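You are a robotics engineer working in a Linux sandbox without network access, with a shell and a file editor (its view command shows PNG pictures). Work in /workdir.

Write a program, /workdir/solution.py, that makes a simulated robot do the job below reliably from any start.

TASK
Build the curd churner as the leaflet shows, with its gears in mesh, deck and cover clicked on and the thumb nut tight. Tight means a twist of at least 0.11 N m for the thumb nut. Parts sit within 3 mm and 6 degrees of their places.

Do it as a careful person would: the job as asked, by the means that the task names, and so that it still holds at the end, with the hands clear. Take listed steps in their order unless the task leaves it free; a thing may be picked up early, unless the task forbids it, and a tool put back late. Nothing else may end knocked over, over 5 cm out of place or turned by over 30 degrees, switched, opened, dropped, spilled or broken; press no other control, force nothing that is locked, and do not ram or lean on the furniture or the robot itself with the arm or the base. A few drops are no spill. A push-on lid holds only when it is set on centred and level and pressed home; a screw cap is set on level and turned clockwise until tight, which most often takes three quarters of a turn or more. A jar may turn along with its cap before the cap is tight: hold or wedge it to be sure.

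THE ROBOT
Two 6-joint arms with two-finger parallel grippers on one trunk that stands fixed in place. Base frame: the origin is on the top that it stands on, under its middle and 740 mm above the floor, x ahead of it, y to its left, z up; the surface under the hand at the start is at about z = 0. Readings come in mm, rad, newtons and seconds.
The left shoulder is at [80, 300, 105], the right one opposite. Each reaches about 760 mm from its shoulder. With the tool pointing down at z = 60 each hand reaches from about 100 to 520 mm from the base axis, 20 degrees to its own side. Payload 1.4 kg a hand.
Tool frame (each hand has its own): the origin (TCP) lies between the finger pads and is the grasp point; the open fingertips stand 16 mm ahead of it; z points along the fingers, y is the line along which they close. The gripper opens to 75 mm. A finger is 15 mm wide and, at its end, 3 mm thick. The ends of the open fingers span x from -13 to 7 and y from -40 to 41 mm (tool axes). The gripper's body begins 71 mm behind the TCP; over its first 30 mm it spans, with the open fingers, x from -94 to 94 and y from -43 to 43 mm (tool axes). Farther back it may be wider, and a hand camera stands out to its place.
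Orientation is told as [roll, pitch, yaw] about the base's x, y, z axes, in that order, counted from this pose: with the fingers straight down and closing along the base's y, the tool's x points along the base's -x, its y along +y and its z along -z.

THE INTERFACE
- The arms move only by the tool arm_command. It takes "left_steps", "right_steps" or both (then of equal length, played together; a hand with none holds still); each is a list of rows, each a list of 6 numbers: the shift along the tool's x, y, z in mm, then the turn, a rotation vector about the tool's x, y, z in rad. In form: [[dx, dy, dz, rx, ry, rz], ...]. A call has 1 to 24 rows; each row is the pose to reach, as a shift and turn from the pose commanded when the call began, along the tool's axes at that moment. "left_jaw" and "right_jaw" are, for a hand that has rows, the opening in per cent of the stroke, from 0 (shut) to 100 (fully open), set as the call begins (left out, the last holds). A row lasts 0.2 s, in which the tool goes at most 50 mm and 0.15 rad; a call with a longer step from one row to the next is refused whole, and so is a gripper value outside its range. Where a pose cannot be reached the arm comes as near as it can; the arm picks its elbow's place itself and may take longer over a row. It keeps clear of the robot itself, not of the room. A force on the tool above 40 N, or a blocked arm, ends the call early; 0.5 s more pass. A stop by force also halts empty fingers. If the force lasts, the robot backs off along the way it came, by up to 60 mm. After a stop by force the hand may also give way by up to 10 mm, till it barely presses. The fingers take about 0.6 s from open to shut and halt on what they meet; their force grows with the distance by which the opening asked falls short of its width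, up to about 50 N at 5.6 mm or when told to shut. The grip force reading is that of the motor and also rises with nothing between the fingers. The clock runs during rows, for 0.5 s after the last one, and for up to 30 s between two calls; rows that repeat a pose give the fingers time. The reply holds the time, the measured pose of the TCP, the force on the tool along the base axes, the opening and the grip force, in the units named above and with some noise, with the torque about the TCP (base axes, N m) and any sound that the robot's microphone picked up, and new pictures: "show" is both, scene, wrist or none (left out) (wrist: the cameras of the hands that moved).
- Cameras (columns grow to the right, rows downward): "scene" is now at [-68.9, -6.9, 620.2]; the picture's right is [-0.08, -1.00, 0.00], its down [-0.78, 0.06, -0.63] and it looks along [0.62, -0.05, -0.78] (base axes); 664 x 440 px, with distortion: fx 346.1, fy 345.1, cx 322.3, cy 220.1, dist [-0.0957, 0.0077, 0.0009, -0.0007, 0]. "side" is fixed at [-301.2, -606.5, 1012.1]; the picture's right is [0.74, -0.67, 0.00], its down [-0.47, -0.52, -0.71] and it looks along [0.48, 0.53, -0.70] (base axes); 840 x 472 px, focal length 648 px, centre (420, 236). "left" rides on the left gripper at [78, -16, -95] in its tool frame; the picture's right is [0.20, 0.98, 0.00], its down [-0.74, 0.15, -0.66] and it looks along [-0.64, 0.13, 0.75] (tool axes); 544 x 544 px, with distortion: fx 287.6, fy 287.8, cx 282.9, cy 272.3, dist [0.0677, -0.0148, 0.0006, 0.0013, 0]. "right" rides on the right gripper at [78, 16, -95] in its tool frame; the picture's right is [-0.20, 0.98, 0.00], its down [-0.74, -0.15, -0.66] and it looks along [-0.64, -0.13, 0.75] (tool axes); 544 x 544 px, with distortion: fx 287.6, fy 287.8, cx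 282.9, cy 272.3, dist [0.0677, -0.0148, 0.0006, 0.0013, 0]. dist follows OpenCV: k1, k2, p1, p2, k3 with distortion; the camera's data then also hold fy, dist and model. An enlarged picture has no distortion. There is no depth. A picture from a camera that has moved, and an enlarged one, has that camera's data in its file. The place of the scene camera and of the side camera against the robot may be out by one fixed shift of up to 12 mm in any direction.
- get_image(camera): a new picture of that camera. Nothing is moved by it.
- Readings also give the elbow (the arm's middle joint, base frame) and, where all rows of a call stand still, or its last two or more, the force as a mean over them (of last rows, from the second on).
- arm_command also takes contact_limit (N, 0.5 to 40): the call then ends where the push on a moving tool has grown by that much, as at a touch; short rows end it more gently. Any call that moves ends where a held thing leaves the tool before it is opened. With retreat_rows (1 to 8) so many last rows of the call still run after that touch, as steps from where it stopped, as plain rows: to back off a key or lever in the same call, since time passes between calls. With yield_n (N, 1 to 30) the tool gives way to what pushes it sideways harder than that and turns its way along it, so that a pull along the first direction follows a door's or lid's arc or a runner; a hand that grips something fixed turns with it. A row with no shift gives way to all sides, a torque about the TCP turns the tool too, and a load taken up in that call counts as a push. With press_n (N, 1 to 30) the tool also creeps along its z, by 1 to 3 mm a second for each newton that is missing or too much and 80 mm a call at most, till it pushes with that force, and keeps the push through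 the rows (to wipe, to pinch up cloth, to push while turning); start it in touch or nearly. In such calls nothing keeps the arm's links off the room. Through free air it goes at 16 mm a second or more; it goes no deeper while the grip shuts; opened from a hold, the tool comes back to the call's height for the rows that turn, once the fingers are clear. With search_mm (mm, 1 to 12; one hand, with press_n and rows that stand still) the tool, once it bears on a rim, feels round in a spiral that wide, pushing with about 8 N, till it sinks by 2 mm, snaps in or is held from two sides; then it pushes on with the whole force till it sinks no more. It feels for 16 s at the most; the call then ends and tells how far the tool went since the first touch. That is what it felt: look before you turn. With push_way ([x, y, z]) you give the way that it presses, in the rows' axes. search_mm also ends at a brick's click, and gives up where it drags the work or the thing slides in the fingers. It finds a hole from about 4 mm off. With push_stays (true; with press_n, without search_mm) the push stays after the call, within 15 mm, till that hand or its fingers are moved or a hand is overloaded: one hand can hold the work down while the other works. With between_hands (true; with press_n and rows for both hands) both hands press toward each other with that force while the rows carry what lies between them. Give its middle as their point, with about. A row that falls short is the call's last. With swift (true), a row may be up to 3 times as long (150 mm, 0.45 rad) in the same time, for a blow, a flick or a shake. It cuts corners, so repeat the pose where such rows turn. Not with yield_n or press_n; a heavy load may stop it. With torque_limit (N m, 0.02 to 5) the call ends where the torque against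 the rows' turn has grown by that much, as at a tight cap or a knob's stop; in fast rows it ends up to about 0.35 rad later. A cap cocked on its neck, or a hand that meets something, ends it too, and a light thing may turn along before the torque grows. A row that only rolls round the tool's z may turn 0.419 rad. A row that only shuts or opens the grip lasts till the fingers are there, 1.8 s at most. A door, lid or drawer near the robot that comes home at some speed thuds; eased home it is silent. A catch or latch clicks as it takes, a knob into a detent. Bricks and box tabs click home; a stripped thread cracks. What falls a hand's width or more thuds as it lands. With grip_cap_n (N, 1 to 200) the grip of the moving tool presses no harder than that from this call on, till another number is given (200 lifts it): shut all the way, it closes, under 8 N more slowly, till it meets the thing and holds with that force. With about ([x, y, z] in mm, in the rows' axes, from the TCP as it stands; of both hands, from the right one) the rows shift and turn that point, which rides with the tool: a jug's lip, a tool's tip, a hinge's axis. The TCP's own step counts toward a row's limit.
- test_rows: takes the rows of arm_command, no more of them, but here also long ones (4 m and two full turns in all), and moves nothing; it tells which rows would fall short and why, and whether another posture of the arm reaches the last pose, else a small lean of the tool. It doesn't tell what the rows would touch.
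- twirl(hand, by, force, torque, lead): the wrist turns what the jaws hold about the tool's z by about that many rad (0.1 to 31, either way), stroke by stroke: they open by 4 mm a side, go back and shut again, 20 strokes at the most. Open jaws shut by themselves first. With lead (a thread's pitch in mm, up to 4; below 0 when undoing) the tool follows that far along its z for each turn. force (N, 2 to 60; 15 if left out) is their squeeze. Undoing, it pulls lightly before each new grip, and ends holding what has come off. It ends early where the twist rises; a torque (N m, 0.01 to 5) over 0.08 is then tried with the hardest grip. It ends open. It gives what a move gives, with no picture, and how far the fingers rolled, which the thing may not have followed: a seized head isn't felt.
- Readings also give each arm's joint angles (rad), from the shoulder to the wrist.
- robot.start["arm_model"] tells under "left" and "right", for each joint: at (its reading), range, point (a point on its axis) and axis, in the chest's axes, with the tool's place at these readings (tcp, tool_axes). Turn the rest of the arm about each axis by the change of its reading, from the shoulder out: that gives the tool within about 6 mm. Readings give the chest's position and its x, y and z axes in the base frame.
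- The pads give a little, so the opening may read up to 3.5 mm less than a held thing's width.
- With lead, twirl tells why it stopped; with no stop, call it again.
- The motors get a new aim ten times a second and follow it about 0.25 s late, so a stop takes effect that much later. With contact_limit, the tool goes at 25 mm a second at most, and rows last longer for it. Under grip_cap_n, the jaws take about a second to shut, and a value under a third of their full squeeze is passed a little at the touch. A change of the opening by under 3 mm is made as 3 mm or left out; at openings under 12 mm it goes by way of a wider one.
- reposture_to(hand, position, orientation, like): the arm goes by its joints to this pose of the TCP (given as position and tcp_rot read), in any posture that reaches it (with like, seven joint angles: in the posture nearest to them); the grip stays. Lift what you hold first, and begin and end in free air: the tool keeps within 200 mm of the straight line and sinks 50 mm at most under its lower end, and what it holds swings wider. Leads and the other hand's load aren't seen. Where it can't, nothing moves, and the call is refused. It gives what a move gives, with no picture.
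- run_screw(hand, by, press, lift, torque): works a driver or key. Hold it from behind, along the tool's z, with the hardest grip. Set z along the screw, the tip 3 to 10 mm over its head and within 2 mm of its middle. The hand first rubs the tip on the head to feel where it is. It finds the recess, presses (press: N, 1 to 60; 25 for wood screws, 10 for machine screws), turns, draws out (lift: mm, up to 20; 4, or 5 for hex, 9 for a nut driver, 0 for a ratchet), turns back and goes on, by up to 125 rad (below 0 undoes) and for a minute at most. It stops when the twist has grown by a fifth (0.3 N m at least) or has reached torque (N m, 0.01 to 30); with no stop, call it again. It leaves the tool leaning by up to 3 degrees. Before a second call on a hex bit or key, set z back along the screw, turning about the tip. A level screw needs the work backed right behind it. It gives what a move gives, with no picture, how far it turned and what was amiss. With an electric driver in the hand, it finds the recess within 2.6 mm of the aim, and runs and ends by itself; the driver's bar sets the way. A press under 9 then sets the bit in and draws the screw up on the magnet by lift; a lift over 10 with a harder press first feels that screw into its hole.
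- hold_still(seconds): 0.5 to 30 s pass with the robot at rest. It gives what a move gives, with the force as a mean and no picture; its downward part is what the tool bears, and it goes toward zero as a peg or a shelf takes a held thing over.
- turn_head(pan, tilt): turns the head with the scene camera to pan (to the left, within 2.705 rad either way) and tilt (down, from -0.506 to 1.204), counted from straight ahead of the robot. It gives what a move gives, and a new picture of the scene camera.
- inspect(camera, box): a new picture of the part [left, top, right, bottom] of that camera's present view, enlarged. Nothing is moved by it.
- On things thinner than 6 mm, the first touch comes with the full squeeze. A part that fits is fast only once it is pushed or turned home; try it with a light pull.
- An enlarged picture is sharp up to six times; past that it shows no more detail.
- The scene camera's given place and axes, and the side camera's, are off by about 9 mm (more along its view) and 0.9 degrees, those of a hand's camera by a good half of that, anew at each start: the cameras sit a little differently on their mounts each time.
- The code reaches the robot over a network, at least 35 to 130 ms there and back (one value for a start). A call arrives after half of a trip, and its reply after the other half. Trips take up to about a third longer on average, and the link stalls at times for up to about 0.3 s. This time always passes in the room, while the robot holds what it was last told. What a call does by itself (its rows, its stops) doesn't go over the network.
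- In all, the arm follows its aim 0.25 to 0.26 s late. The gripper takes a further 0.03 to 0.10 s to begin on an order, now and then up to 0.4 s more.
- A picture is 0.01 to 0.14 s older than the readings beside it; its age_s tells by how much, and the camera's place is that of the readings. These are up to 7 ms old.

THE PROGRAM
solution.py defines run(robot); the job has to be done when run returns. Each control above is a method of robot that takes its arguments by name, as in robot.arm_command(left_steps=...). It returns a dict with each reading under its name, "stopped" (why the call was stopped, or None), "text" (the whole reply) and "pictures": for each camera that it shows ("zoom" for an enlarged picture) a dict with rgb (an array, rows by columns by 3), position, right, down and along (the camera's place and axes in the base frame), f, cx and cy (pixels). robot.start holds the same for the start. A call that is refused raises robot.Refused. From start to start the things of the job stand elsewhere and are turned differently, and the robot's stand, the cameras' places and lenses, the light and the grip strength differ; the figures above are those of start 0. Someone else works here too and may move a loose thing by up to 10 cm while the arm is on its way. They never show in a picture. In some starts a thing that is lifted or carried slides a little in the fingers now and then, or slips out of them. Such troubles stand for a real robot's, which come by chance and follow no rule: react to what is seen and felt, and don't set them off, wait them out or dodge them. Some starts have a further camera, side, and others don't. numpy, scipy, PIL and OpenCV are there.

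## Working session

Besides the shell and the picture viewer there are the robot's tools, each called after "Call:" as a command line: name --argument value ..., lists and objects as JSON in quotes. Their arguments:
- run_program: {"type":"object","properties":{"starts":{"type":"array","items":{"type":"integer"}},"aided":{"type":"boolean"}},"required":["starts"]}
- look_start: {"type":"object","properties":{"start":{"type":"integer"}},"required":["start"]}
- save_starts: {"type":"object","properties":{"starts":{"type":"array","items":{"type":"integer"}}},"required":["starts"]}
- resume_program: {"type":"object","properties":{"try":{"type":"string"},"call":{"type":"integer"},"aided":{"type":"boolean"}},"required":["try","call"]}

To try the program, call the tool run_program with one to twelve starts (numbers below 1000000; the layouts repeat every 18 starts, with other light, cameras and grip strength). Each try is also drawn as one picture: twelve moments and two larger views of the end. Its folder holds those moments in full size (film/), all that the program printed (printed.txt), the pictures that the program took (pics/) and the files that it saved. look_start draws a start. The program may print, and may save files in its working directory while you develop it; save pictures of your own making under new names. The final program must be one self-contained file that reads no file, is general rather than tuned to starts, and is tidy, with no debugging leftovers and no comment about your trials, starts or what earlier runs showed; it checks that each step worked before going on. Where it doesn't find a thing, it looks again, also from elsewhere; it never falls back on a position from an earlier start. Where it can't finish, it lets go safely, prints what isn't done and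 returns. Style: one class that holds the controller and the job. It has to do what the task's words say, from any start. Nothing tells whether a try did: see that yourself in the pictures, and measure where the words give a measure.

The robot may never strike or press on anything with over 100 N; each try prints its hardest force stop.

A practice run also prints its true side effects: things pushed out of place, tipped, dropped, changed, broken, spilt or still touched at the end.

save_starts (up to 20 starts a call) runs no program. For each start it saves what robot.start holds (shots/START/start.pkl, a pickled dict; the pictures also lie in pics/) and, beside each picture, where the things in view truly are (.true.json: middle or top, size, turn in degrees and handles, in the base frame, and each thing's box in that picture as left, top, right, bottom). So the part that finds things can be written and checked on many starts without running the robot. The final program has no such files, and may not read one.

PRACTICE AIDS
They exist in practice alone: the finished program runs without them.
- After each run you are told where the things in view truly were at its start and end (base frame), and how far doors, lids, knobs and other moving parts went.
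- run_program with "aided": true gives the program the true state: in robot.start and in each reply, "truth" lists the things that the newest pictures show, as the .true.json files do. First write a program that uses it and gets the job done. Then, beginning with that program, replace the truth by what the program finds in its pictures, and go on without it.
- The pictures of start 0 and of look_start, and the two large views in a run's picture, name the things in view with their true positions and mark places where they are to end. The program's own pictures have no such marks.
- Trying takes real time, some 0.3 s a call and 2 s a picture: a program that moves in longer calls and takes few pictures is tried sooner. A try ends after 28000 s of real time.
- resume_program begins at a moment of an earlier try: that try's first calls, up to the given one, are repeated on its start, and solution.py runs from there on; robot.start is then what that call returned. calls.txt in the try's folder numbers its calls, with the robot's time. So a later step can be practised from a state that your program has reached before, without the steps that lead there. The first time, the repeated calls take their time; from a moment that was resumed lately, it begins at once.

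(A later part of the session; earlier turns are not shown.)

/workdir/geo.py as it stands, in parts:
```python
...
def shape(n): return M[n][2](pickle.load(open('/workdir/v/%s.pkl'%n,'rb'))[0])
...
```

```bash
cd /workdir && sed -n 420,700p job.py
```

```text
    def check_grip(self, arm):
        """Measure how the held thing sits between the fingers. Returns it."""
        thing, tool = arm.held, self.tool(arm)
        if arm.opening < arm.width - 5:
            raise RuntimeError('the %s has slipped out of the hand' % thing.kind.name)
        pinch, axis = carry(arm.grip, arm.pinch), arm.grip[:3, 2]
        thing.pose = tool @ frame(-pinch[1] * Y) @ spin(np.cross(axis, unit(axis * [1, 0, 1])), pinch) @ arm.grip
        across, axis = tool[:3, 1], thing.pose[:3, 2]
        site = frame(carry(thing.pose, arm.pinch), np.c_[np.cross(across, axis), across, axis])
        expected, blinds, fits = thing.pose, self.blinds(thing), []
        for reach, slide, angles in ((6, 2, np.linspace(-0.12, 0.12, 5)), (18, 8, np.linspace(-0.48, 0.48, 13))):
            thing.pose = expected
            loosen(thing, [slide, 0.25, slide], [0.5, 2 * slide, 5], site)
            view = self.hand_view(arm, thing, margin=reach / 150)
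            poses = [site @ spin(Y * angle) @ inverse(site) @ expected for angle in angles]
            seen = matches(view, thing, poses, reach, blinds, 0.6)[:slide // 2]
            fits.append((place_thing(view, thing, seen, FINE, blinds), thing.pose, thing.doubt))
            if fits[-1][0] > 0.52:
                break
        share, thing.pose, thing.doubt = max(fits, key=lambda fit: fit[0])
        if thing.kind is SMALL_GEAR:
            self.note('alias', [100 * support([view], body(thing.kind, thing.pose @ alias), blinds) for alias in [frame(), *thing.kind.aliases]])  # dev
            resolve_aliases([view], thing, FINE[3:], blinds)
        thing.info = None
        self.record([arm], [view], None, (), [thing], blinds)  # dev
        self.show([view], [thing], 'grip', offset(inverse(tool) @ thing.pose, arm.grip) * [1, 1, 1, 57, 57, 57], blinds)  # dev
        if share < 0.35:
            thing.pose, arm.chances = expected, 0
            raise RuntimeError('the %s is not seen in the hand' % thing.kind.name)
        arm.grip = inverse(tool) @ thing.pose
        return thing

    def look(self, arms, thing, parts=(), reach=8):
        """Measure a resting thing, made of the given parts, and what the first hand holds; learn the arms' errors."""
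        held = [self.check_grip(arms[0])] if arms[0].held else []
        blinds, flat = self.blinds(thing, *parts), tilt_of(thing.pose) < 0.03 and thing.pose[2, 3] < BOARD_TOP + 3
        floor = BOARD_TOP * (thing.pose[2, 3] > BOARD_TOP / 2)
        before = thing.pose = levelled(thing.pose, floor) if flat else thing.pose
        loosen(thing, [2, 2, 0.1 if flat else 1.5], [0.05, 0.05, 3] if flat else 5, frame(middle(thing)))
        turned = [spin(Z * angle, middle(thing)) for angle in (0, -0.06, 0.06)]
        scene = self.scene_view([thing, *held])
        share = place_thing(scene, thing, [before], FINE[3:], blinds)
        if share < 0.65:
            seen = matches(scene, thing, [pose @ before for pose in turned], reach, blinds)
            share = place_thing(scene, thing, [thing.pose, *seen], FINE[2:], blinds)
        if share < 0.4 or agreement(scene, thing, blinds)[1] < 25:
            thing.pose, share = before, 0
        views, fixed = [self.hand_view(arm, thing, self.hand_rig(arm)) for arm in arms], body(thing.kind, thing.pose)
        rigs, covered = [view.rig for view in views], any(part.kind is DECK for part in held)
        for view in views[covered:]:
            seen = matches(view, fixed, [pose @ fixed.pose for pose in turned], reach, blinds, 0.8)
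            place_camera(view, fixed, [fixed.pose, *seen[:2]], FINE[2:], blinds)
        for part in held:
            if covered:
                outside = [Record(**{**vars(view), 'rig': rig_at(view.rig.pose)}) for view in [scene, *views[1:]]]
                seen = loosen(body(part.kind, part.pose), 3, 1)
                settle(outside, [seen], (5, 4, 3, *FINE[:5]), self.blinds(part))
                rigs[0].pose = seen.pose @ inverse(part.pose) @ rigs[0].guess
            part.info, part.rides = np.linalg.inv(part.doubt), rigs[0]
            part.guess, part.pose = part.pose, rigs[0].pose @ inverse(rigs[0].guess) @ part.pose
        views += [scene] if held or share else []
        settle(views, [thing, *held], FINE[2:], blinds)
        if thing.kind.aliases:
            resolve_aliases(views, thing, FINE[3:], blinds)
        self.record(arms, views, thing, parts, held, blinds)  # dev
        self.show(views, [thing, *held], 'look', np.r_[offset(rigs[0].pose, rigs[0].guess) * [1, 1, 1, 57, 57, 57], offset(thing.pose, before)[[0, 1, 2, 5]] * [1, 1, 1, 57]], blinds)  # dev
        for part in (thing, *held):
            part.info = part.rides = None
        if support(views, thing, blinds) < 0.38:
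            self.refuted.append(body(thing.kind, before))
            raise RuntimeError('the %s is not where it was' % thing.kind.name)
        for arm, rig in zip(arms, rigs):
            learn(arm, rig.slopes, offset(rig.pose, rig.guess), rig.doubt)
        for part in held:
            arms[0].grip = inverse(self.tool(arms[0])) @ part.pose

    def look_at_jar(self, arm):
        whole, other = body(self.casing(), self.jar.pose), self.other(arm)
        parts = [self.jar] + [step.part for step in self.steps if step.part and step.clicks]
        self.look([arm] + [other] * other.watching, whole, parts)
        self.place_jar(whole.pose)

    def check_seat(self, arm, step):
        """Measure how a step's part sits on the churner, with the other hand watching.

        Returns how high it is above its seat, or None if it is not seen there."""
        self.look_at_jar(arm)
        seated, blinds = body(step.kind, self.jar.pose @ step.seat), self.blinds(step.part)
        views = [self.hand_view(each, seated, margin=0.08) for each in (arm, self.other(arm))]
        views.append(self.scene_view([seated]))
        turns = np.linspace(-step.stray, step.stray, 2 * int(step.stray / 0.06) + 1)
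        guesses = sorted((body(step.kind, seated.pose @ spin(Z * angle)) for angle in turns),
                         key=lambda guess: -support(views, guess, blinds))[:3]
        guesses += [body(step.kind, raised(seated.pose, gate.height)) for gate in step.gates]
        for guess in guesses:
            settle(views, [loosen(guess, [0.3, 0.3, 2], [0.3, 0.3, 3])], FINE, blinds)
        shares = [support(views, guess, blinds) for guess in guesses]
        best = inverse(seated.pose) @ guesses[np.argmax(shares)].pose
        self.show(views, [guesses[np.argmax(shares)]], 'seat', np.r_[offset(best, frame()) * [1, 1, 1, 57, 57, 57], np.array(shares) * 100], blinds)  # dev
        if max(shares) < 0.35:
            return None
        step.seat = step.seat @ spin(Z * yaw_of(best))
        self.place_jar(self.jar.pose)
        return best[2, 3]

    # Planning

    def seats(self, step):
        """The poses that a part may have in its seat, and what speaks against each."""
        yaws, costs = step.yaws, np.zeros(len(step.yaws))
        if step.kind is SMALL_GEAR:
            beater = next(other for other in self.steps if other.place[:2] == step.place[:2])
            costs = 30 * np.abs(wrapped(yaws - yaw_of(beater.seat), np.pi / 2))
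        if step.kind is CRANK:
            yaws = yaws + wrapped(yaw_of(self.step_of(BIG_GEAR).seat), np.pi / 3)
        return np.array([self.jar.pose @ frame(step.place, turn(Z * yaw)) for yaw in yaws]), costs

    def step_of(self, kind):
        return next(step for step in self.steps if step.kind is kind)

    def restings(self, thing):
        """Poses in which a thing may be let go on the board, the more upright the better, and their costs."""
        spots = carry(self.board.pose, [(x, y, 0) for x in range(-320, 321, 20) for y in range(-100, 101, 20)])
        others, tilt, goals, costs = self.obstacles(thing), tilt_of(thing.pose), [], []
        room, points = np.minimum(gaps(spots + 8 * Z, others), gaps(spots + 50 * Z, others) - 20), skin(thing.kind)
        leans = [(lean, 8 * lean) for lean in np.radians(np.arange(0, thing.kind.drop + 1, 15))]
        if tilt > 2.3:
            leans.append((tilt - 1.3, 20))
        if 0.8 < tilt < 2.6:
            leans.append((tilt, 40))
        for arm in self.arms:
            ways = (arm.points[0] - spots) * [1, 1, 0]
            worth = 150 / np.clip(room, 1, 90) + ((np.linalg.norm(ways, axis=1) - 280) / 110) ** 2
            for _ in range(3):
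                best = worth.argmin()
                for lean, cost in leans:
                    poses = resting_poses(thing, spots[best], lean)
                    averted = (1 - poses[:, :3, 2] @ unit(ways[best])) * (lean > 0.8)
                    crowded = np.array([gaps(carry(pose, points), others).min() < 8 for pose in poses])
                    goals.append(poses[~crowded])
                    costs.append((cost + worth[best] + 12 * averted)[~crowded])
                worth[np.linalg.norm(spots - spots[best], axis=1) < 70] = 1e3
        return np.concatenate(goals), np.concatenate(costs)

    def best_carry(self, thing, grips, goals, costs, lift, last):
        """The best arm and grip to carry a thing to one of some goals, if there is any.

        The last plan is favoured, and those that were tried in vain are shunned."""
        others, picks, plans = self.obstacles(thing), thing.pose @ grips.poses, []
        for arm in self.arms:
            picking = burden(arm, picks, grips.widths + 16, others, [thing, self.board], grips.costs)
            for tried in self.tried:
                apart = np.linalg.norm((picks - tried.tool) * [0.7, 0.7, 0.7, 0.02], axis=(1, 2))
                if tried is last:
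                    picking += 2 * apart + 8 * (arm is not last.arm)
                elif tried.arm is arm:
                    picking += 25 * np.exp(-4 * apart ** 2)
            slope, down = (goals[:, 2, :3] @ grips.poses[:, :3, axis].T for axis in (1, 2))
            goal, grip = np.nonzero(np.isfinite(picking) & (np.abs(slope) < 0.2) & (down < -0.45))
            places = goals[goal] @ grips.poses[grip]
            total = picking[grip] + costs[goal] + strain(arm, raised(places, lift))
            total = burden(arm, places, grips.widths[grip] + 8, others, [self.board], total)
            if np.isfinite(total).any():
                grip = grip[total.argmin()]
                plans.append(Record(cost=total.min(), arm=arm, thing=thing, grip=grips.poses[grip], tool=picks[grip],
                                    width=grips.widths[grip], pinch=grips.pinches[grip]))
        return min(plans, key=lambda plan: plan.cost, default=None)

    def plan(self, things, step, last=None):
        """The best way to carry one of some things into its seat; failing that, to where it can be taken better."""
        for final in (True, False):
            plans = [self.best_carry(thing, grips_of(thing, True), *self.seats(step), step.over, last) if final else
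                     self.best_carry(thing, grips_of(thing, False), *self.restings(thing), 30, last)
                     for thing in things if not final or tilt_of(thing.pose) < 0.8]
            if any(plans):
                return Record(**vars(min(filter(None, plans), key=lambda plan: plan.cost)), final=final)
        raise RuntimeError('there is no way to take the %s' % step.kind.name)

    def best_goal(self, arm, goals, costs, lift):
        """Of some poses for the held thing, the one that suits the arm best."""
        tools = goals @ inverse(arm.grip)
        costs = burden(arm, tools, np.full(len(tools), arm.width + 8), self.obstacles(arm.held), [self.board],
                       costs + strain(arm, raised(tools, lift)))
        if not np.isfinite(costs).any():
            arm.chances = 0
            raise RuntimeError('the %s cannot be put in place as it is held' % arm.held.kind.name)
        return goals[costs.argmin()]

    # Handling the parts

    def fetch(self, step):
        """Take up a part for a step. Returns the arm that holds it."""
        things = [thing for thing in self.loose if thing.kind is step.kind]
        if not things:
            raise RuntimeError('the %s is not found' % step.kind.name)
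        plan = self.plan(things, step)
        thing, self.heard = plan.thing, ''
        for _ in range(3):
            self.note('STEP', step.kind.name, plan.arm.hand, plan.final, plan.cost, plan.width, np.degrees(tilt_of(plan.grip @ spin(X * np.pi))))  # dev
            last, other = plan, self.other(plan.arm)
            self.tried.append(plan)
            if not other.watching or other.side * (thing.pose[1, 3] - self.jar.pose[1, 3]) > -40:
                self.park(other)
            self.travel(plan.arm, above(plan.tool, thing), plan.width + 16)
            self.look([plan.arm], thing)
            plan = self.plan([thing], step, last)
            turned = np.linalg.norm(offset(plan.tool, last.tool)[3:])
            if plan.arm is last.arm and plan.width == last.width and turned < 0.4:
                break
        else:
            raise RuntimeError('no grip on the %s settles' % thing.kind.name)
        arm = plan.arm
        self.glide(arm, above(plan.tool, thing))
        self.glide(arm, raised(plan.tool, 4))
        self.look([arm], thing)
        tool = min((thing.pose @ alias @ plan.grip for alias in [frame(), *thing.kind.aliases]),
                   key=lambda tool: np.linalg.norm(offset(tool, plan.tool)[3:]))
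        pinch = carry(inverse(plan.grip), plan.pinch)
        self.home_in(arm, tool, pinch, (0.8, 0.8, 0.8, 0.02, 0.02, 0.03))
        self.jaws(arm, 0)
        self.note('gripped', arm.opening, plan.width)  # dev
        if abs(arm.opening + 1.5 - plan.width) > 3.5:
            raise RuntimeError('the fingers have missed the %s' % thing.kind.name)
        arm.held, arm.grip, arm.width = thing, inverse(self.tool(arm)) @ thing.pose, plan.width
        arm.pinch, arm.chances = carry(inverse(thing.pose) @ tool, pinch), 2 * plan.final
        self.tried, self.refuted = [], []
        self.glide(arm, raised(self.tool(arm), 20))
        self.check_grip(arm)
        return arm

    def release(self, arm, thing, opening):
        arm.held = None
        self.drive(arm, [arm.joints + arm.sag] * 4, opening=opening)
        self.glide(arm, above(self.tool(arm), thing))

    def set_down(self, arm):
        """Put the held thing on a free spot of the board, as upright as the arm can."""
        thing = arm.held
        thing.pose = self.tool(arm) @ arm.grip
        goal = self.best_goal(arm, *self.restings(thing), 30)
        self.note('SETDOWN', goal[:3, 3], np.degrees(tilt_of(goal)))  # dev
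        self.park(self.other(arm))
        self.travel(arm, raised(goal, 25) @ inverse(arm.grip))
        self.glide(arm, raised(goal, 4) @ inverse(arm.grip))
        self.glide(arm, raised(goal, -2.5) @ inverse(arm.grip), 2, free=False)
        thing.pose = goal
        self.release(arm, thing, arm.width + 16)
        if tilt_of(goal) > 0.1:
            self.take_stock()

    def offered(self, arm, step, height, mouth=(0, 0, 0), aside=0.0, tilt=0.0, yaw=0.0):
        """The tool's pose that holds a part over its seat: shifted and tilted toward the arm, and turned."""
        part = raised(self.jar.pose @ step.seat, height)
        centre = carry(part, mouth)
        inward = unit((arm.points[0] - centre) * [1, 1, 0])
        return (frame(aside * inward) @ spin(tilt * np.cross(Z, inward), centre) @ spin(yaw * Z, centre) @ part
                @ inverse(arm.grip))

    def height(self, arm, step):
        """How high the held part is over its seat."""
        self.note('off', offset(self.tool(arm) @ arm.grip, self.jar.pose @ step.seat) * [1, 1, 1, 57, 57, 57])  # dev
        return (self.tool(arm) @ arm.grip)[2, 3] - (self.jar.pose @ step.seat)[2, 3]

    def line_up(self, arm, step, gate):
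        """Bring the held part just over a gate, by looking and correcting."""
        def goal():
            height = gate.height + 2.5 + gate.radius * gate.tilt
            return self.offered(arm, step, height, gate.mouth, gate.aside, gate.tilt)

        self.glide(arm, raised(goal(), 1), 5)
        for _ in range(3):
            self.look_at_jar(arm)
            mouth = carry(arm.grip, gate.mouth)
            miss = np.linalg.norm((carry(goal(), mouth) - carry(self.tool(arm), mouth))[:2])
            self.home_in(arm, goal(), mouth)
            self.height(arm, step)  # dev
            if miss < 3:
                break

    def feel(self, arm, step, gate, rows):
        """Lead the held part at a gate. A row is its height over the gate, its shift toward the arm, the shares of
```

```bash
cd /workdir && sed -n 700,960p job.py
```

```text
        """Lead the held part at a gate. A row is its height over the gate, its shift toward the arm, the shares of
        the gate's tilt and twist, and the forces downward and away from the arm."""
        tools = [self.offered(arm, step, max(gate.height + height, -0.5), gate.mouth, aside, tilt * gate.tilt,
                              twist * gate.twist) for height, aside, tilt, twist, _, _ in rows]
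        mouth = carry(self.tool(arm) @ arm.grip, gate.mouth)
        outward = unit((mouth - arm.points[0]) * [1, 1, 0])
        pushes = [lead_for_push(arm, arm.joints, mouth, away * outward - down * Z) for *_, down, away in rows]
        self.follow(arm, readings_for(arm, np.array(tools), arm.joints), False, np.array(pushes))

    def enter(self, arm, step, gate):
        """Lower the held part through a gate under a light push."""
        dip, parts = gate.radius * gate.tilt, np.linspace(0.2, 1, 5)
        rows = [(height, gate.aside, 1, 0, down, 0)
                for height, down in ((dip + 1, 0), (dip - 0.5, 0), (-1, 0.5), (-2, 1))]
        if gate.tilt:
            rows += [(-2 - part, gate.aside - (gate.aside + 3) * part, 1, 0, 2, 1.5 * part) for part in (*parts, 1)]
            rows += [(-3 - 2 * part, 1.5 * part - 3, 1 - part, 0, 2 + 2 * part, 1.5 - 0.75 * part) for part in parts]
        else:
            rows.append((-3.5, 0, 0, 0, 1.5, 0))
        self.feel(arm, step, gate, rows + [(-5, 0, 0, 0, 2, 0)])
        if gate.twist and self.height(arm, step) > gate.height - 2.5:
            self.feel(arm, step, gate, [(-5, 0, 0, part, 2, 0) for part in (0.5, 1, 0.5, 0, -0.5, -1, -0.5, 0)])

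    def push_home(self, arm, step):
        """Press the held part into its seat; one that clicks, ever harder till it does. Returns whether it is home."""
        self.glide(arm, self.offered(arm, step, -1), 2.5, free=False)
        for force in (23, 28, 33) if step.clicks else (3,):
            self.press(arm, force, (self.tool(arm) @ arm.grip)[:3, 3])
            if step.clicks and 'snap' in self.heard:
                return True
            if self.height(arm, step) > 2 + step.clicks:
                return False
        return not step.clicks

    def insert(self, arm, step):
        """Bring the held part into its seat; a click or the depth that it reaches tells that it is there."""
        step.seat = inverse(self.jar.pose) @ self.best_goal(arm, *self.seats(step), step.over)
        self.travel(arm, self.offered(arm, step, step.over + 4))
        self.watch(self.other(arm))
        if step.over > step.gates[0].height + 15:
            self.look_at_jar(arm)
            self.glide(arm, self.offered(arm, step, step.over))
        gates, last = step.gates, step.gates[-1].height
        for _ in range(5 + len(gates)):
            self.snap()  # dev
            self.line_up(arm, step, gates[0])
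            self.enter(arm, step, gates[0])
            through = self.height(arm, step) < max(last - 3, last / 2) or step.clicks and len(gates) == 1
            if through and self.push_home(arm, step):
                return
            gates = [gate for gate in step.gates if gate.height < self.height(arm, step) + 3] or step.gates[-1:]
        raise RuntimeError('the %s does not go in' % step.kind.name)

    def mount(self, step, part):
        """Count a part as being in its seat."""
        step.part, part.pose = part, self.jar.pose @ step.seat
        self.loose = [thing for thing in self.loose if thing is not part]

    def advance(self, step):
        """Carry a step's part once: into its seat, or to where it can be taken better."""
        arm = next((arm for arm in self.arms if arm.held), None) or self.fetch(step)
        if not arm.chances:
            return self.set_down(arm)
        arm.chances -= 1
        self.insert(arm, step)
        self.mount(step, arm.held)
        if step.kind is NUT:
            arm.held = None
            return self.tighten(arm, step)
        if step.kind is CRANK:
            step.seat = frame(step.place)
            self.glide(arm, self.offered(arm, step, 0), 3, free=False)
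        self.release(arm, step.part, arm.width + 8)
        if (self.check_seat(arm, step) or 0) > 2.5 and not step.clicks:
            step.part = None
            raise RuntimeError('the %s sits too high' % step.kind.name)
        if step.kind is COVER:
            self.check_seat(arm, self.step_of(BIG_GEAR))

    def holds_on_nut(self, arm, step):
        """The poses in which an arm can hold the nut on its post, in clockwise order."""
        centre = carry(self.jar.pose @ step.seat, 8 * Z)
        way = centre - arm.points[0]
        tools = np.array([pointing(centre, np.arctan2(way[1], way[0]) + yaw, 0.46) @ frame(Z * (6 - TIP))
                          for yaw in np.linspace(1.3, -1.3, 41)])
        return tools[np.isfinite(strain(arm, tools))]

    def wind(self, arm, tool, centre, angles, **options):
        """Turn the nut clockwise from a pose of the tool, pressing on it so that the jar stays.

        Returns whether the turn was stopped, and the twist at its end."""
        tools = np.array([spin(-Z * angle, centre) @ tool for angle in angles])
        path = readings_for(arm, tools[:max(1, np.isfinite(strain(arm, tools)).cumprod().sum())], arm.joints)
        pushes = np.array([11 * lead_for_push(arm, joints, centre) for joints in path])
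        return self.follow(arm, path, False, pushes, **options), self.reply[arm.hand + '_wrist_torque'][2]

    def stroke(self, arm, step):
        """Grip the nut and run it down as far as the wrist goes; where it resists, twist it. Returns if it is tight."""
        tool, centre = self.tool(arm), carry(self.jar.pose @ step.seat, 8 * Z)
        self.follow(arm, [arm.joints] * 4, False, np.outer([0, 0, 6, 11], lead_for_push(arm, arm.joints, centre)),
                    opening=0)
        if abs(arm.opening - 24.6) > 1.5:
            raise RuntimeError('the fingers have missed the thumb nut')
        stopped, twist = self.wind(arm, tool, centre, np.arange(1, 22) * 0.125, torque_limit=0.15)
        turns = wrapped(yaw_of(tool @ inverse(self.tool(arm))) - 1) / (2 * np.pi) + 1 / (2 * np.pi)
        step.seat[2, 3] = max(step.seat[2, 3] - turns, step.place[2] - THREAD)
        self.note('stroke', turns, step.seat[2, 3], stopped, twist, self.tool(arm)[2, 3], arm.opening)  # dev
        if stopped or twist > 0.2:
            tool = self.tool(arm)
            for count in range(1, 9):
                twist = self.wind(arm, tool, centre, 0.03 * (count + np.array([-0.5, 0, 0, 0])))[1]
                self.note('twist', twist)  # dev
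                if twist > TIGHT or count > 1 and twist < 0.17:
                    break
        return twist > TIGHT

    def tighten(self, arm, step):
        """Turn the nut, which is between the fingers, stroke by stroke till it is tight."""
        for count in range(34):
            self.tight = self.stroke(arm, step)
            if self.tight:
                self.drive(arm, [arm.joints + arm.sag] * 2)
                self.release(arm, step.part, 38)
                return self.check_nut(arm, step)
            tools = self.holds_on_nut(arm, step)
            nearest = np.linalg.norm(tools - self.tool(arm), axis=(1, 2)).argmin()
            tools = tools[np.linspace(nearest, 0, nearest // 4 + 2).round().astype(int)]
            self.follow(arm, [arm.joints, *readings_for(arm, tools, arm.joints)], opening=38, swift=True)
            if count % 5 == 1:
                self.check_nut(arm, step)
                self.glide(arm, self.holds_on_nut(arm, step)[0])
        raise RuntimeError('the thumb nut does not get tight')

    def check_nut(self, arm, step):
        """See how far the nut has come down its post."""
        height = self.check_seat(arm, step) or 0
        step.seat = raised(step.seat, height)
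        if self.tight and step.seat[2, 3] > step.place[2] - THREAD + 2:
            self.tight = False
            raise RuntimeError('the thumb nut is stuck above its seat')

    def return_to_nut(self, step):
        arm = max(self.arms, key=lambda arm: len(self.holds_on_nut(arm, step)))
        self.travel(arm, above(self.holds_on_nut(arm, step)[0], step.part), 38)
        self.watch(self.other(arm))
        self.check_nut(arm, step)
        self.glide(arm, self.holds_on_nut(arm, step)[0])
        self.tighten(arm, step)

    def point_crank(self):
        """The crank turns freely; if it no longer points as the leaflet shows, lead it back by its knob."""
        step, arm = self.step_of(CRANK), min(self.arms, key=lambda arm: arm.watching)
        for _ in range(4):
            self.check_seat(arm, step)
            self.note('crank', np.degrees(yaw_of(step.seat)))  # dev
            if abs(yaw_of(step.seat)) < 0.045:
                return
            grips = grips_of(step.part, True)
            grips.costs[grips.pinches[:, 0] == 0] = np.inf
            plan = self.best_carry(step.part, grips, self.jar.pose @ frame(step.place)[None], np.zeros(1), 20, None)
            if not plan:
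                break
            arm = plan.arm
            self.watch(self.other(arm))
            self.travel(arm, above(plan.tool, step.part), plan.width + 16)
            self.check_seat(arm, step)
            self.glide(arm, step.part.pose @ plan.grip)
            self.home_in(arm, step.part.pose @ plan.grip, carry(inverse(plan.grip), plan.pinch))
            self.jaws(arm, 0)
            step.seat = frame(step.place)
            self.glide(arm, self.jar.pose @ step.seat @ plan.grip, 1.5, free=False)
            self.release(arm, step.part, plan.width + 8)
        raise RuntimeError('the crank stays turned aside')

    # The job

    def take_stock(self, step=None):
        """Find the churner and the loose parts anew; the part of the given step may have stayed on the churner."""
        self.jar, self.loose = None, [arm.held for arm in self.arms if arm.held]
        for arm in self.arms:
            self.park(arm)
            if arm.held:
                arm.held.pose = self.tool(arm) @ arm.grip
        self.survey(self.panorama(), True)
        if step and step.seat is not None and self.jar and any(kind is step.kind for kind in self.missing()):
            for arm in self.arms:
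                self.watch(arm)
            height = self.check_seat(self.arms[0], step)
            if height is not None:
                self.loose.append(body(step.kind, raised(self.jar.pose @ step.seat, height)))
                if height < 2 and not step.clicks:
                    self.mount(step, self.loose[-1])
        self.search()

    def recover(self, step):
        """Let go of what is no longer carried, and see where everything is."""
        for arm in self.arms:
            if arm.held and step.clicks and 'snap' in self.heard:
                self.mount(step, arm.held)
                arm.held = None
            if not arm.held or arm.opening < arm.width - 5:
                arm.held = None
                self.jaws(arm, arm.opening + 14)
        self.take_stock(step)

    def carry_out(self, step):
        """Work at a step till it is done, picking up again after each trouble."""
        troubled = False
        for _ in range(9):
            try:
                if troubled:
                    self.recover(step)
                    troubled = False
                self.snap()  # dev
                if not step.part:
                    self.advance(step)
                elif step.kind is NUT and not self.tight:
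                    self.return_to_nut(step)
                if step.part and (step.kind is not NUT or self.tight):
                    return
            except TROUBLES as trouble:
                print('Trying again: %s.' % trouble)
                self.note('TROUBLE', str(trouble)[:110] if type(trouble) is RuntimeError else self.trace())  # dev
                self.quota(step)  # dev
                troubled = True
        raise RuntimeError('the %s could not be fitted' % step.kind.name)

    def clear_away(self):
        """Put down what is held, and take the hands away."""
        for arm in self.arms:
            try:
                if arm.held and arm.opening > arm.width - 5:
                    self.set_down(arm)
                else:
                    arm.held = None
                    self.jaws(arm, arm.opening + 14)
                self.park(arm)
            except TROUBLES as trouble:
                print('The %s hand stays where it is: %s.' % (arm.hand, trouble))

    def build(self):
        try:
            if self.board is None:  # dev
                self.get_ready()
            for step in self.steps:
                self.carry_out(step)
            self.snap()  # dev
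            self.point_crank()
            print('The churner is built and its thumb nut is tight.')
        except TROUBLES as trouble:
            undone = [step.kind.name for step in self.steps if not step.part]
            undone += ['tightening the nut'] * (not self.tight)
            print('Giving up: %s. Not done: %s.' % (trouble, ', '.join(undone) or 'pointing the crank'))
        self.clear_away()
```

View /workdir/runs/050_start116/film.png

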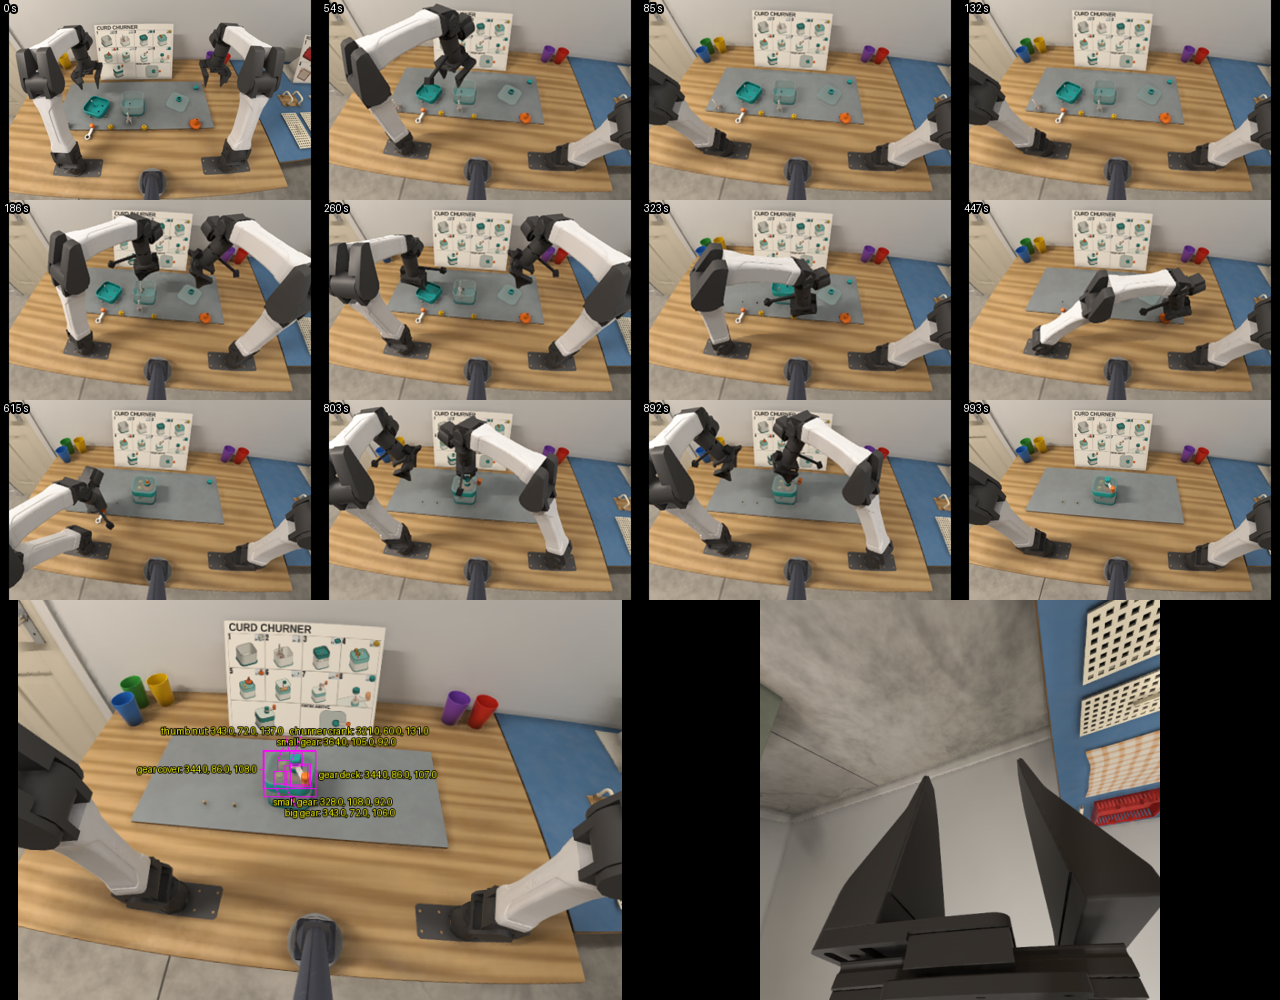

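```bash
cd /workdir && ls runs/050_start116 runs/050_start116/film && ls runs/050_start116/pics | wc -l && ls runs/050_start116/pics | grep png | tail -90 | tr '\n' ' ' && cat runs/050_start116/printed.txt && cat st.py && grep -n . runs/050_start116/calls.txt | tail -190 | cut -c1-110 | awk 'NR%1==0' | head -10
```

```text
runs/050_start116:
calls.txt
film
film.png
pics
printed.txt
solution.py

runs/050_start116/film:
00_0s.png
01_54s.png
02_85s.png
03_132s.png
04_186s.png
05_260s.png
06_323s.png
07_447s.png
08_615s.png
09_803s.png
10_892s.png
11_993s.png
468
381_zoom.png 382_zoom.png 383_zoom.png 384_zoom.png 394_zoom.png 395_zoom.png 396_zoom.png 397_zoom.png 398_zoom.png 399_zoom.png 400_zoom.png 401_zoom.png 402_zoom.png 403_zoom.png 405_zoom.png 406_zoom.png 413_zoom.png 414_zoom.png 417_zoom.png 418_zoom.png 424_zoom.png 430_zoom.png 431_zoom.png 432_zoom.png 433_zoom.png 436_zoom.png 437_zoom.png 438_zoom.png 439_zoom.png 452_zoom.png 453_zoom.png 454_zoom.png 455_zoom.png 456_zoom.png 457_zoom.png 462_zoom.png 463_zoom.png 470_zoom.png 471_zoom.png 472_zoom.png 473_zoom.png 474_zoom.png 475_zoom.png 476_zoom.png 477_zoom.png 480_zoom.png 481_zoom.png 484_zoom.png 485_zoom.png 490_zoom.png 497_zoom.png 498_zoom.png 499_zoom.png 500_zoom.png 514_zoom.png 515_zoom.png 516_zoom.png 517_zoom.png 518_zoom.png 519_zoom.png 537_zoom.png 538_zoom.png 539_zoom.png 540_zoom.png 541_zoom.png 542_zoom.png 560_zoom.png 561_zoom.png 562_zoom.png 563_zoom.png 564_zoom.png 565_zoom.png 583_zoom.png 584_zoom.png 585_zoom.png 586_zoom.png 587_zoom.png 588_zoom.png 612_zoom.png 613_zoom.png 614_zoom.png 615_zoom.png 616_zoom.png 617_zoom.png 618_zoom.png 619_zoom.png 620_zoom.png 621_zoom.png 622_zoom.png 623_zoom.png Trying again: the thumb nut is not where it was.
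The churner is built and its thumb nut is tight.
# stack overlays: st.py scale files...
import sys,cv2,numpy as np,glob
f=float(sys.argv[1]); ims=[cv2.resize(cv2.imread(g),None,fx=f,fy=f,interpolation=cv2.INTER_AREA) for p in sys.argv[2:] for g in sorted(glob.glob(p))]
W=max(1300,max(i.shape[1] for i in ims)); rows=[[]]
for i in ims:
    if sum(j.shape[1] for j in rows[-1])+i.shape[1]>W: rows.append([])
    rows[-1].append(i)
o=[]
for r in rows:
    H=max(i.shape[0] for i in r); h=np.hstack([np.pad(i,((0,H-i.shape[0]),(0,0),(0,0))) for i in r]); o.append(np.pad(h,((0,0),(0,W-h.shape[1]),(0,0))))
cv2.imwrite('/workdir/v/a.png',np.vstack(o))
390:390 638.1 s inspect
391:391 640.2 s arm_command
392:392 642.1 s arm_command
393:393 642.2 s inspect
394:394 642.5 s inspect
395:395 642.8 s inspect
396:396 643.0 s inspect
397:397 644.9 s arm_command
398:398 645.9 s arm_command
399:399 647.0 s arm_command
```

```bash
cd /workdir && P=runs/050_start116/pics && python - <<'E'
import cv2,numpy as np,glob
P='runs/050_start116/pics/'
ids=[430,431,432,433,436,437,438,439,452,453,454,455,456,457,462,463,470,471,472,473,474,475,476,477,497,498,499,500,514,515,516,517,518,519,537,538,539,540,541,542]
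ims=[]
for i in ids:
    im=cv2.imread(P+'%d_zoom.png'%i); s=200/max(im.shape[:2]); im=cv2.resize(im,None,fx=s,fy=s,interpolation=cv2.INTER_AREA)
    im=np.pad(im,((0,200-im.shape[0]),(0,200-im.shape[1]),(0,0))); cv2.putText(im,str(i),(2,14),0,0.5,(0,255,255),1); ims.append(im)
cv2.imwrite('v/a.png',np.vstack([np.hstack(ims[i:i+8]) for i in range(0,40,8)]))
E
```

```text
(no output)
```

View /workdir/v/a.png

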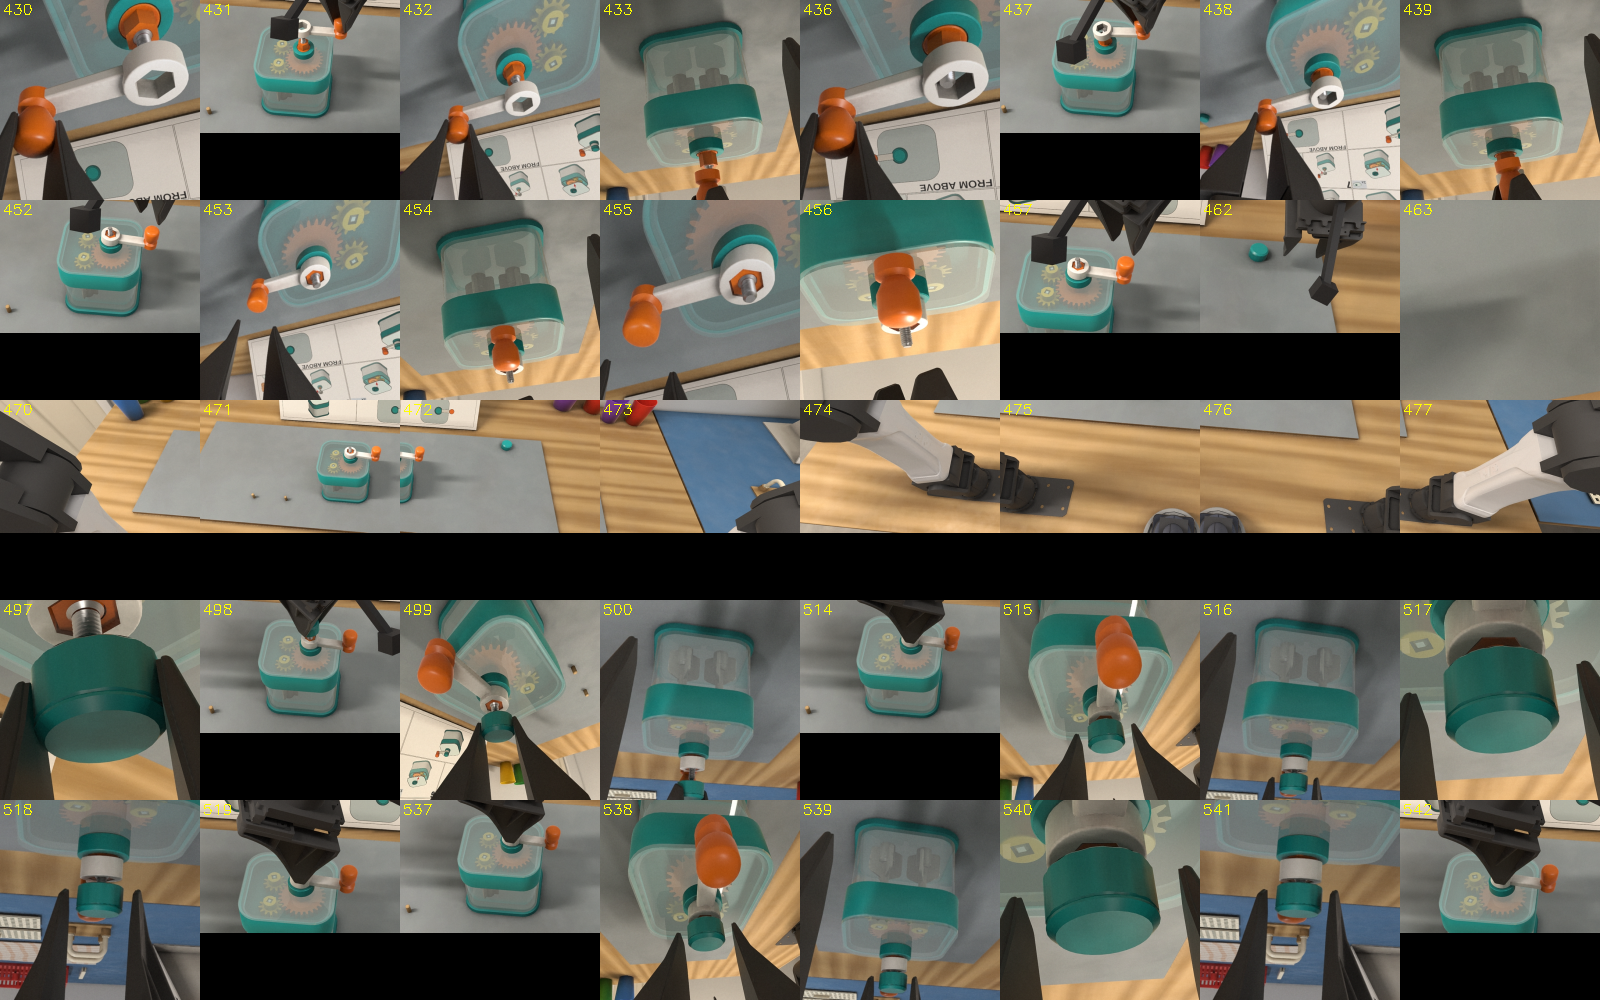

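```bash
cd /workdir && python - <<'E'
import cv2,numpy as np,glob
P='runs/050_start116/pics/'
ids=[560,561,562,563,564,565,583,584,585,586,587,588,612,613,614,615,616,617,618,619,620,621,622,623]
ims=[]
for i in ids:
    im=cv2.imread(P+'%d_zoom.png'%i); s=260/max(im.shape[:2]); im=cv2.resize(im,None,fx=s,fy=s,interpolation=cv2.INTER_AREA)
    im=np.pad(im,((0,260-im.shape[0]),(0,260-im.shape[1]),(0,0))); cv2.putText(im,str(i),(2,14),0,0.5,(0,255,255),1); ims.append(im)
cv2.imwrite('v/a.png',np.vstack([np.hstack(ims[i:i+6]) for i in range(0,24,6)]))
E
sed -n 583,640p runs/050_start116/calls.txt | tr '\n' ';'
```

```text
(no output)
```

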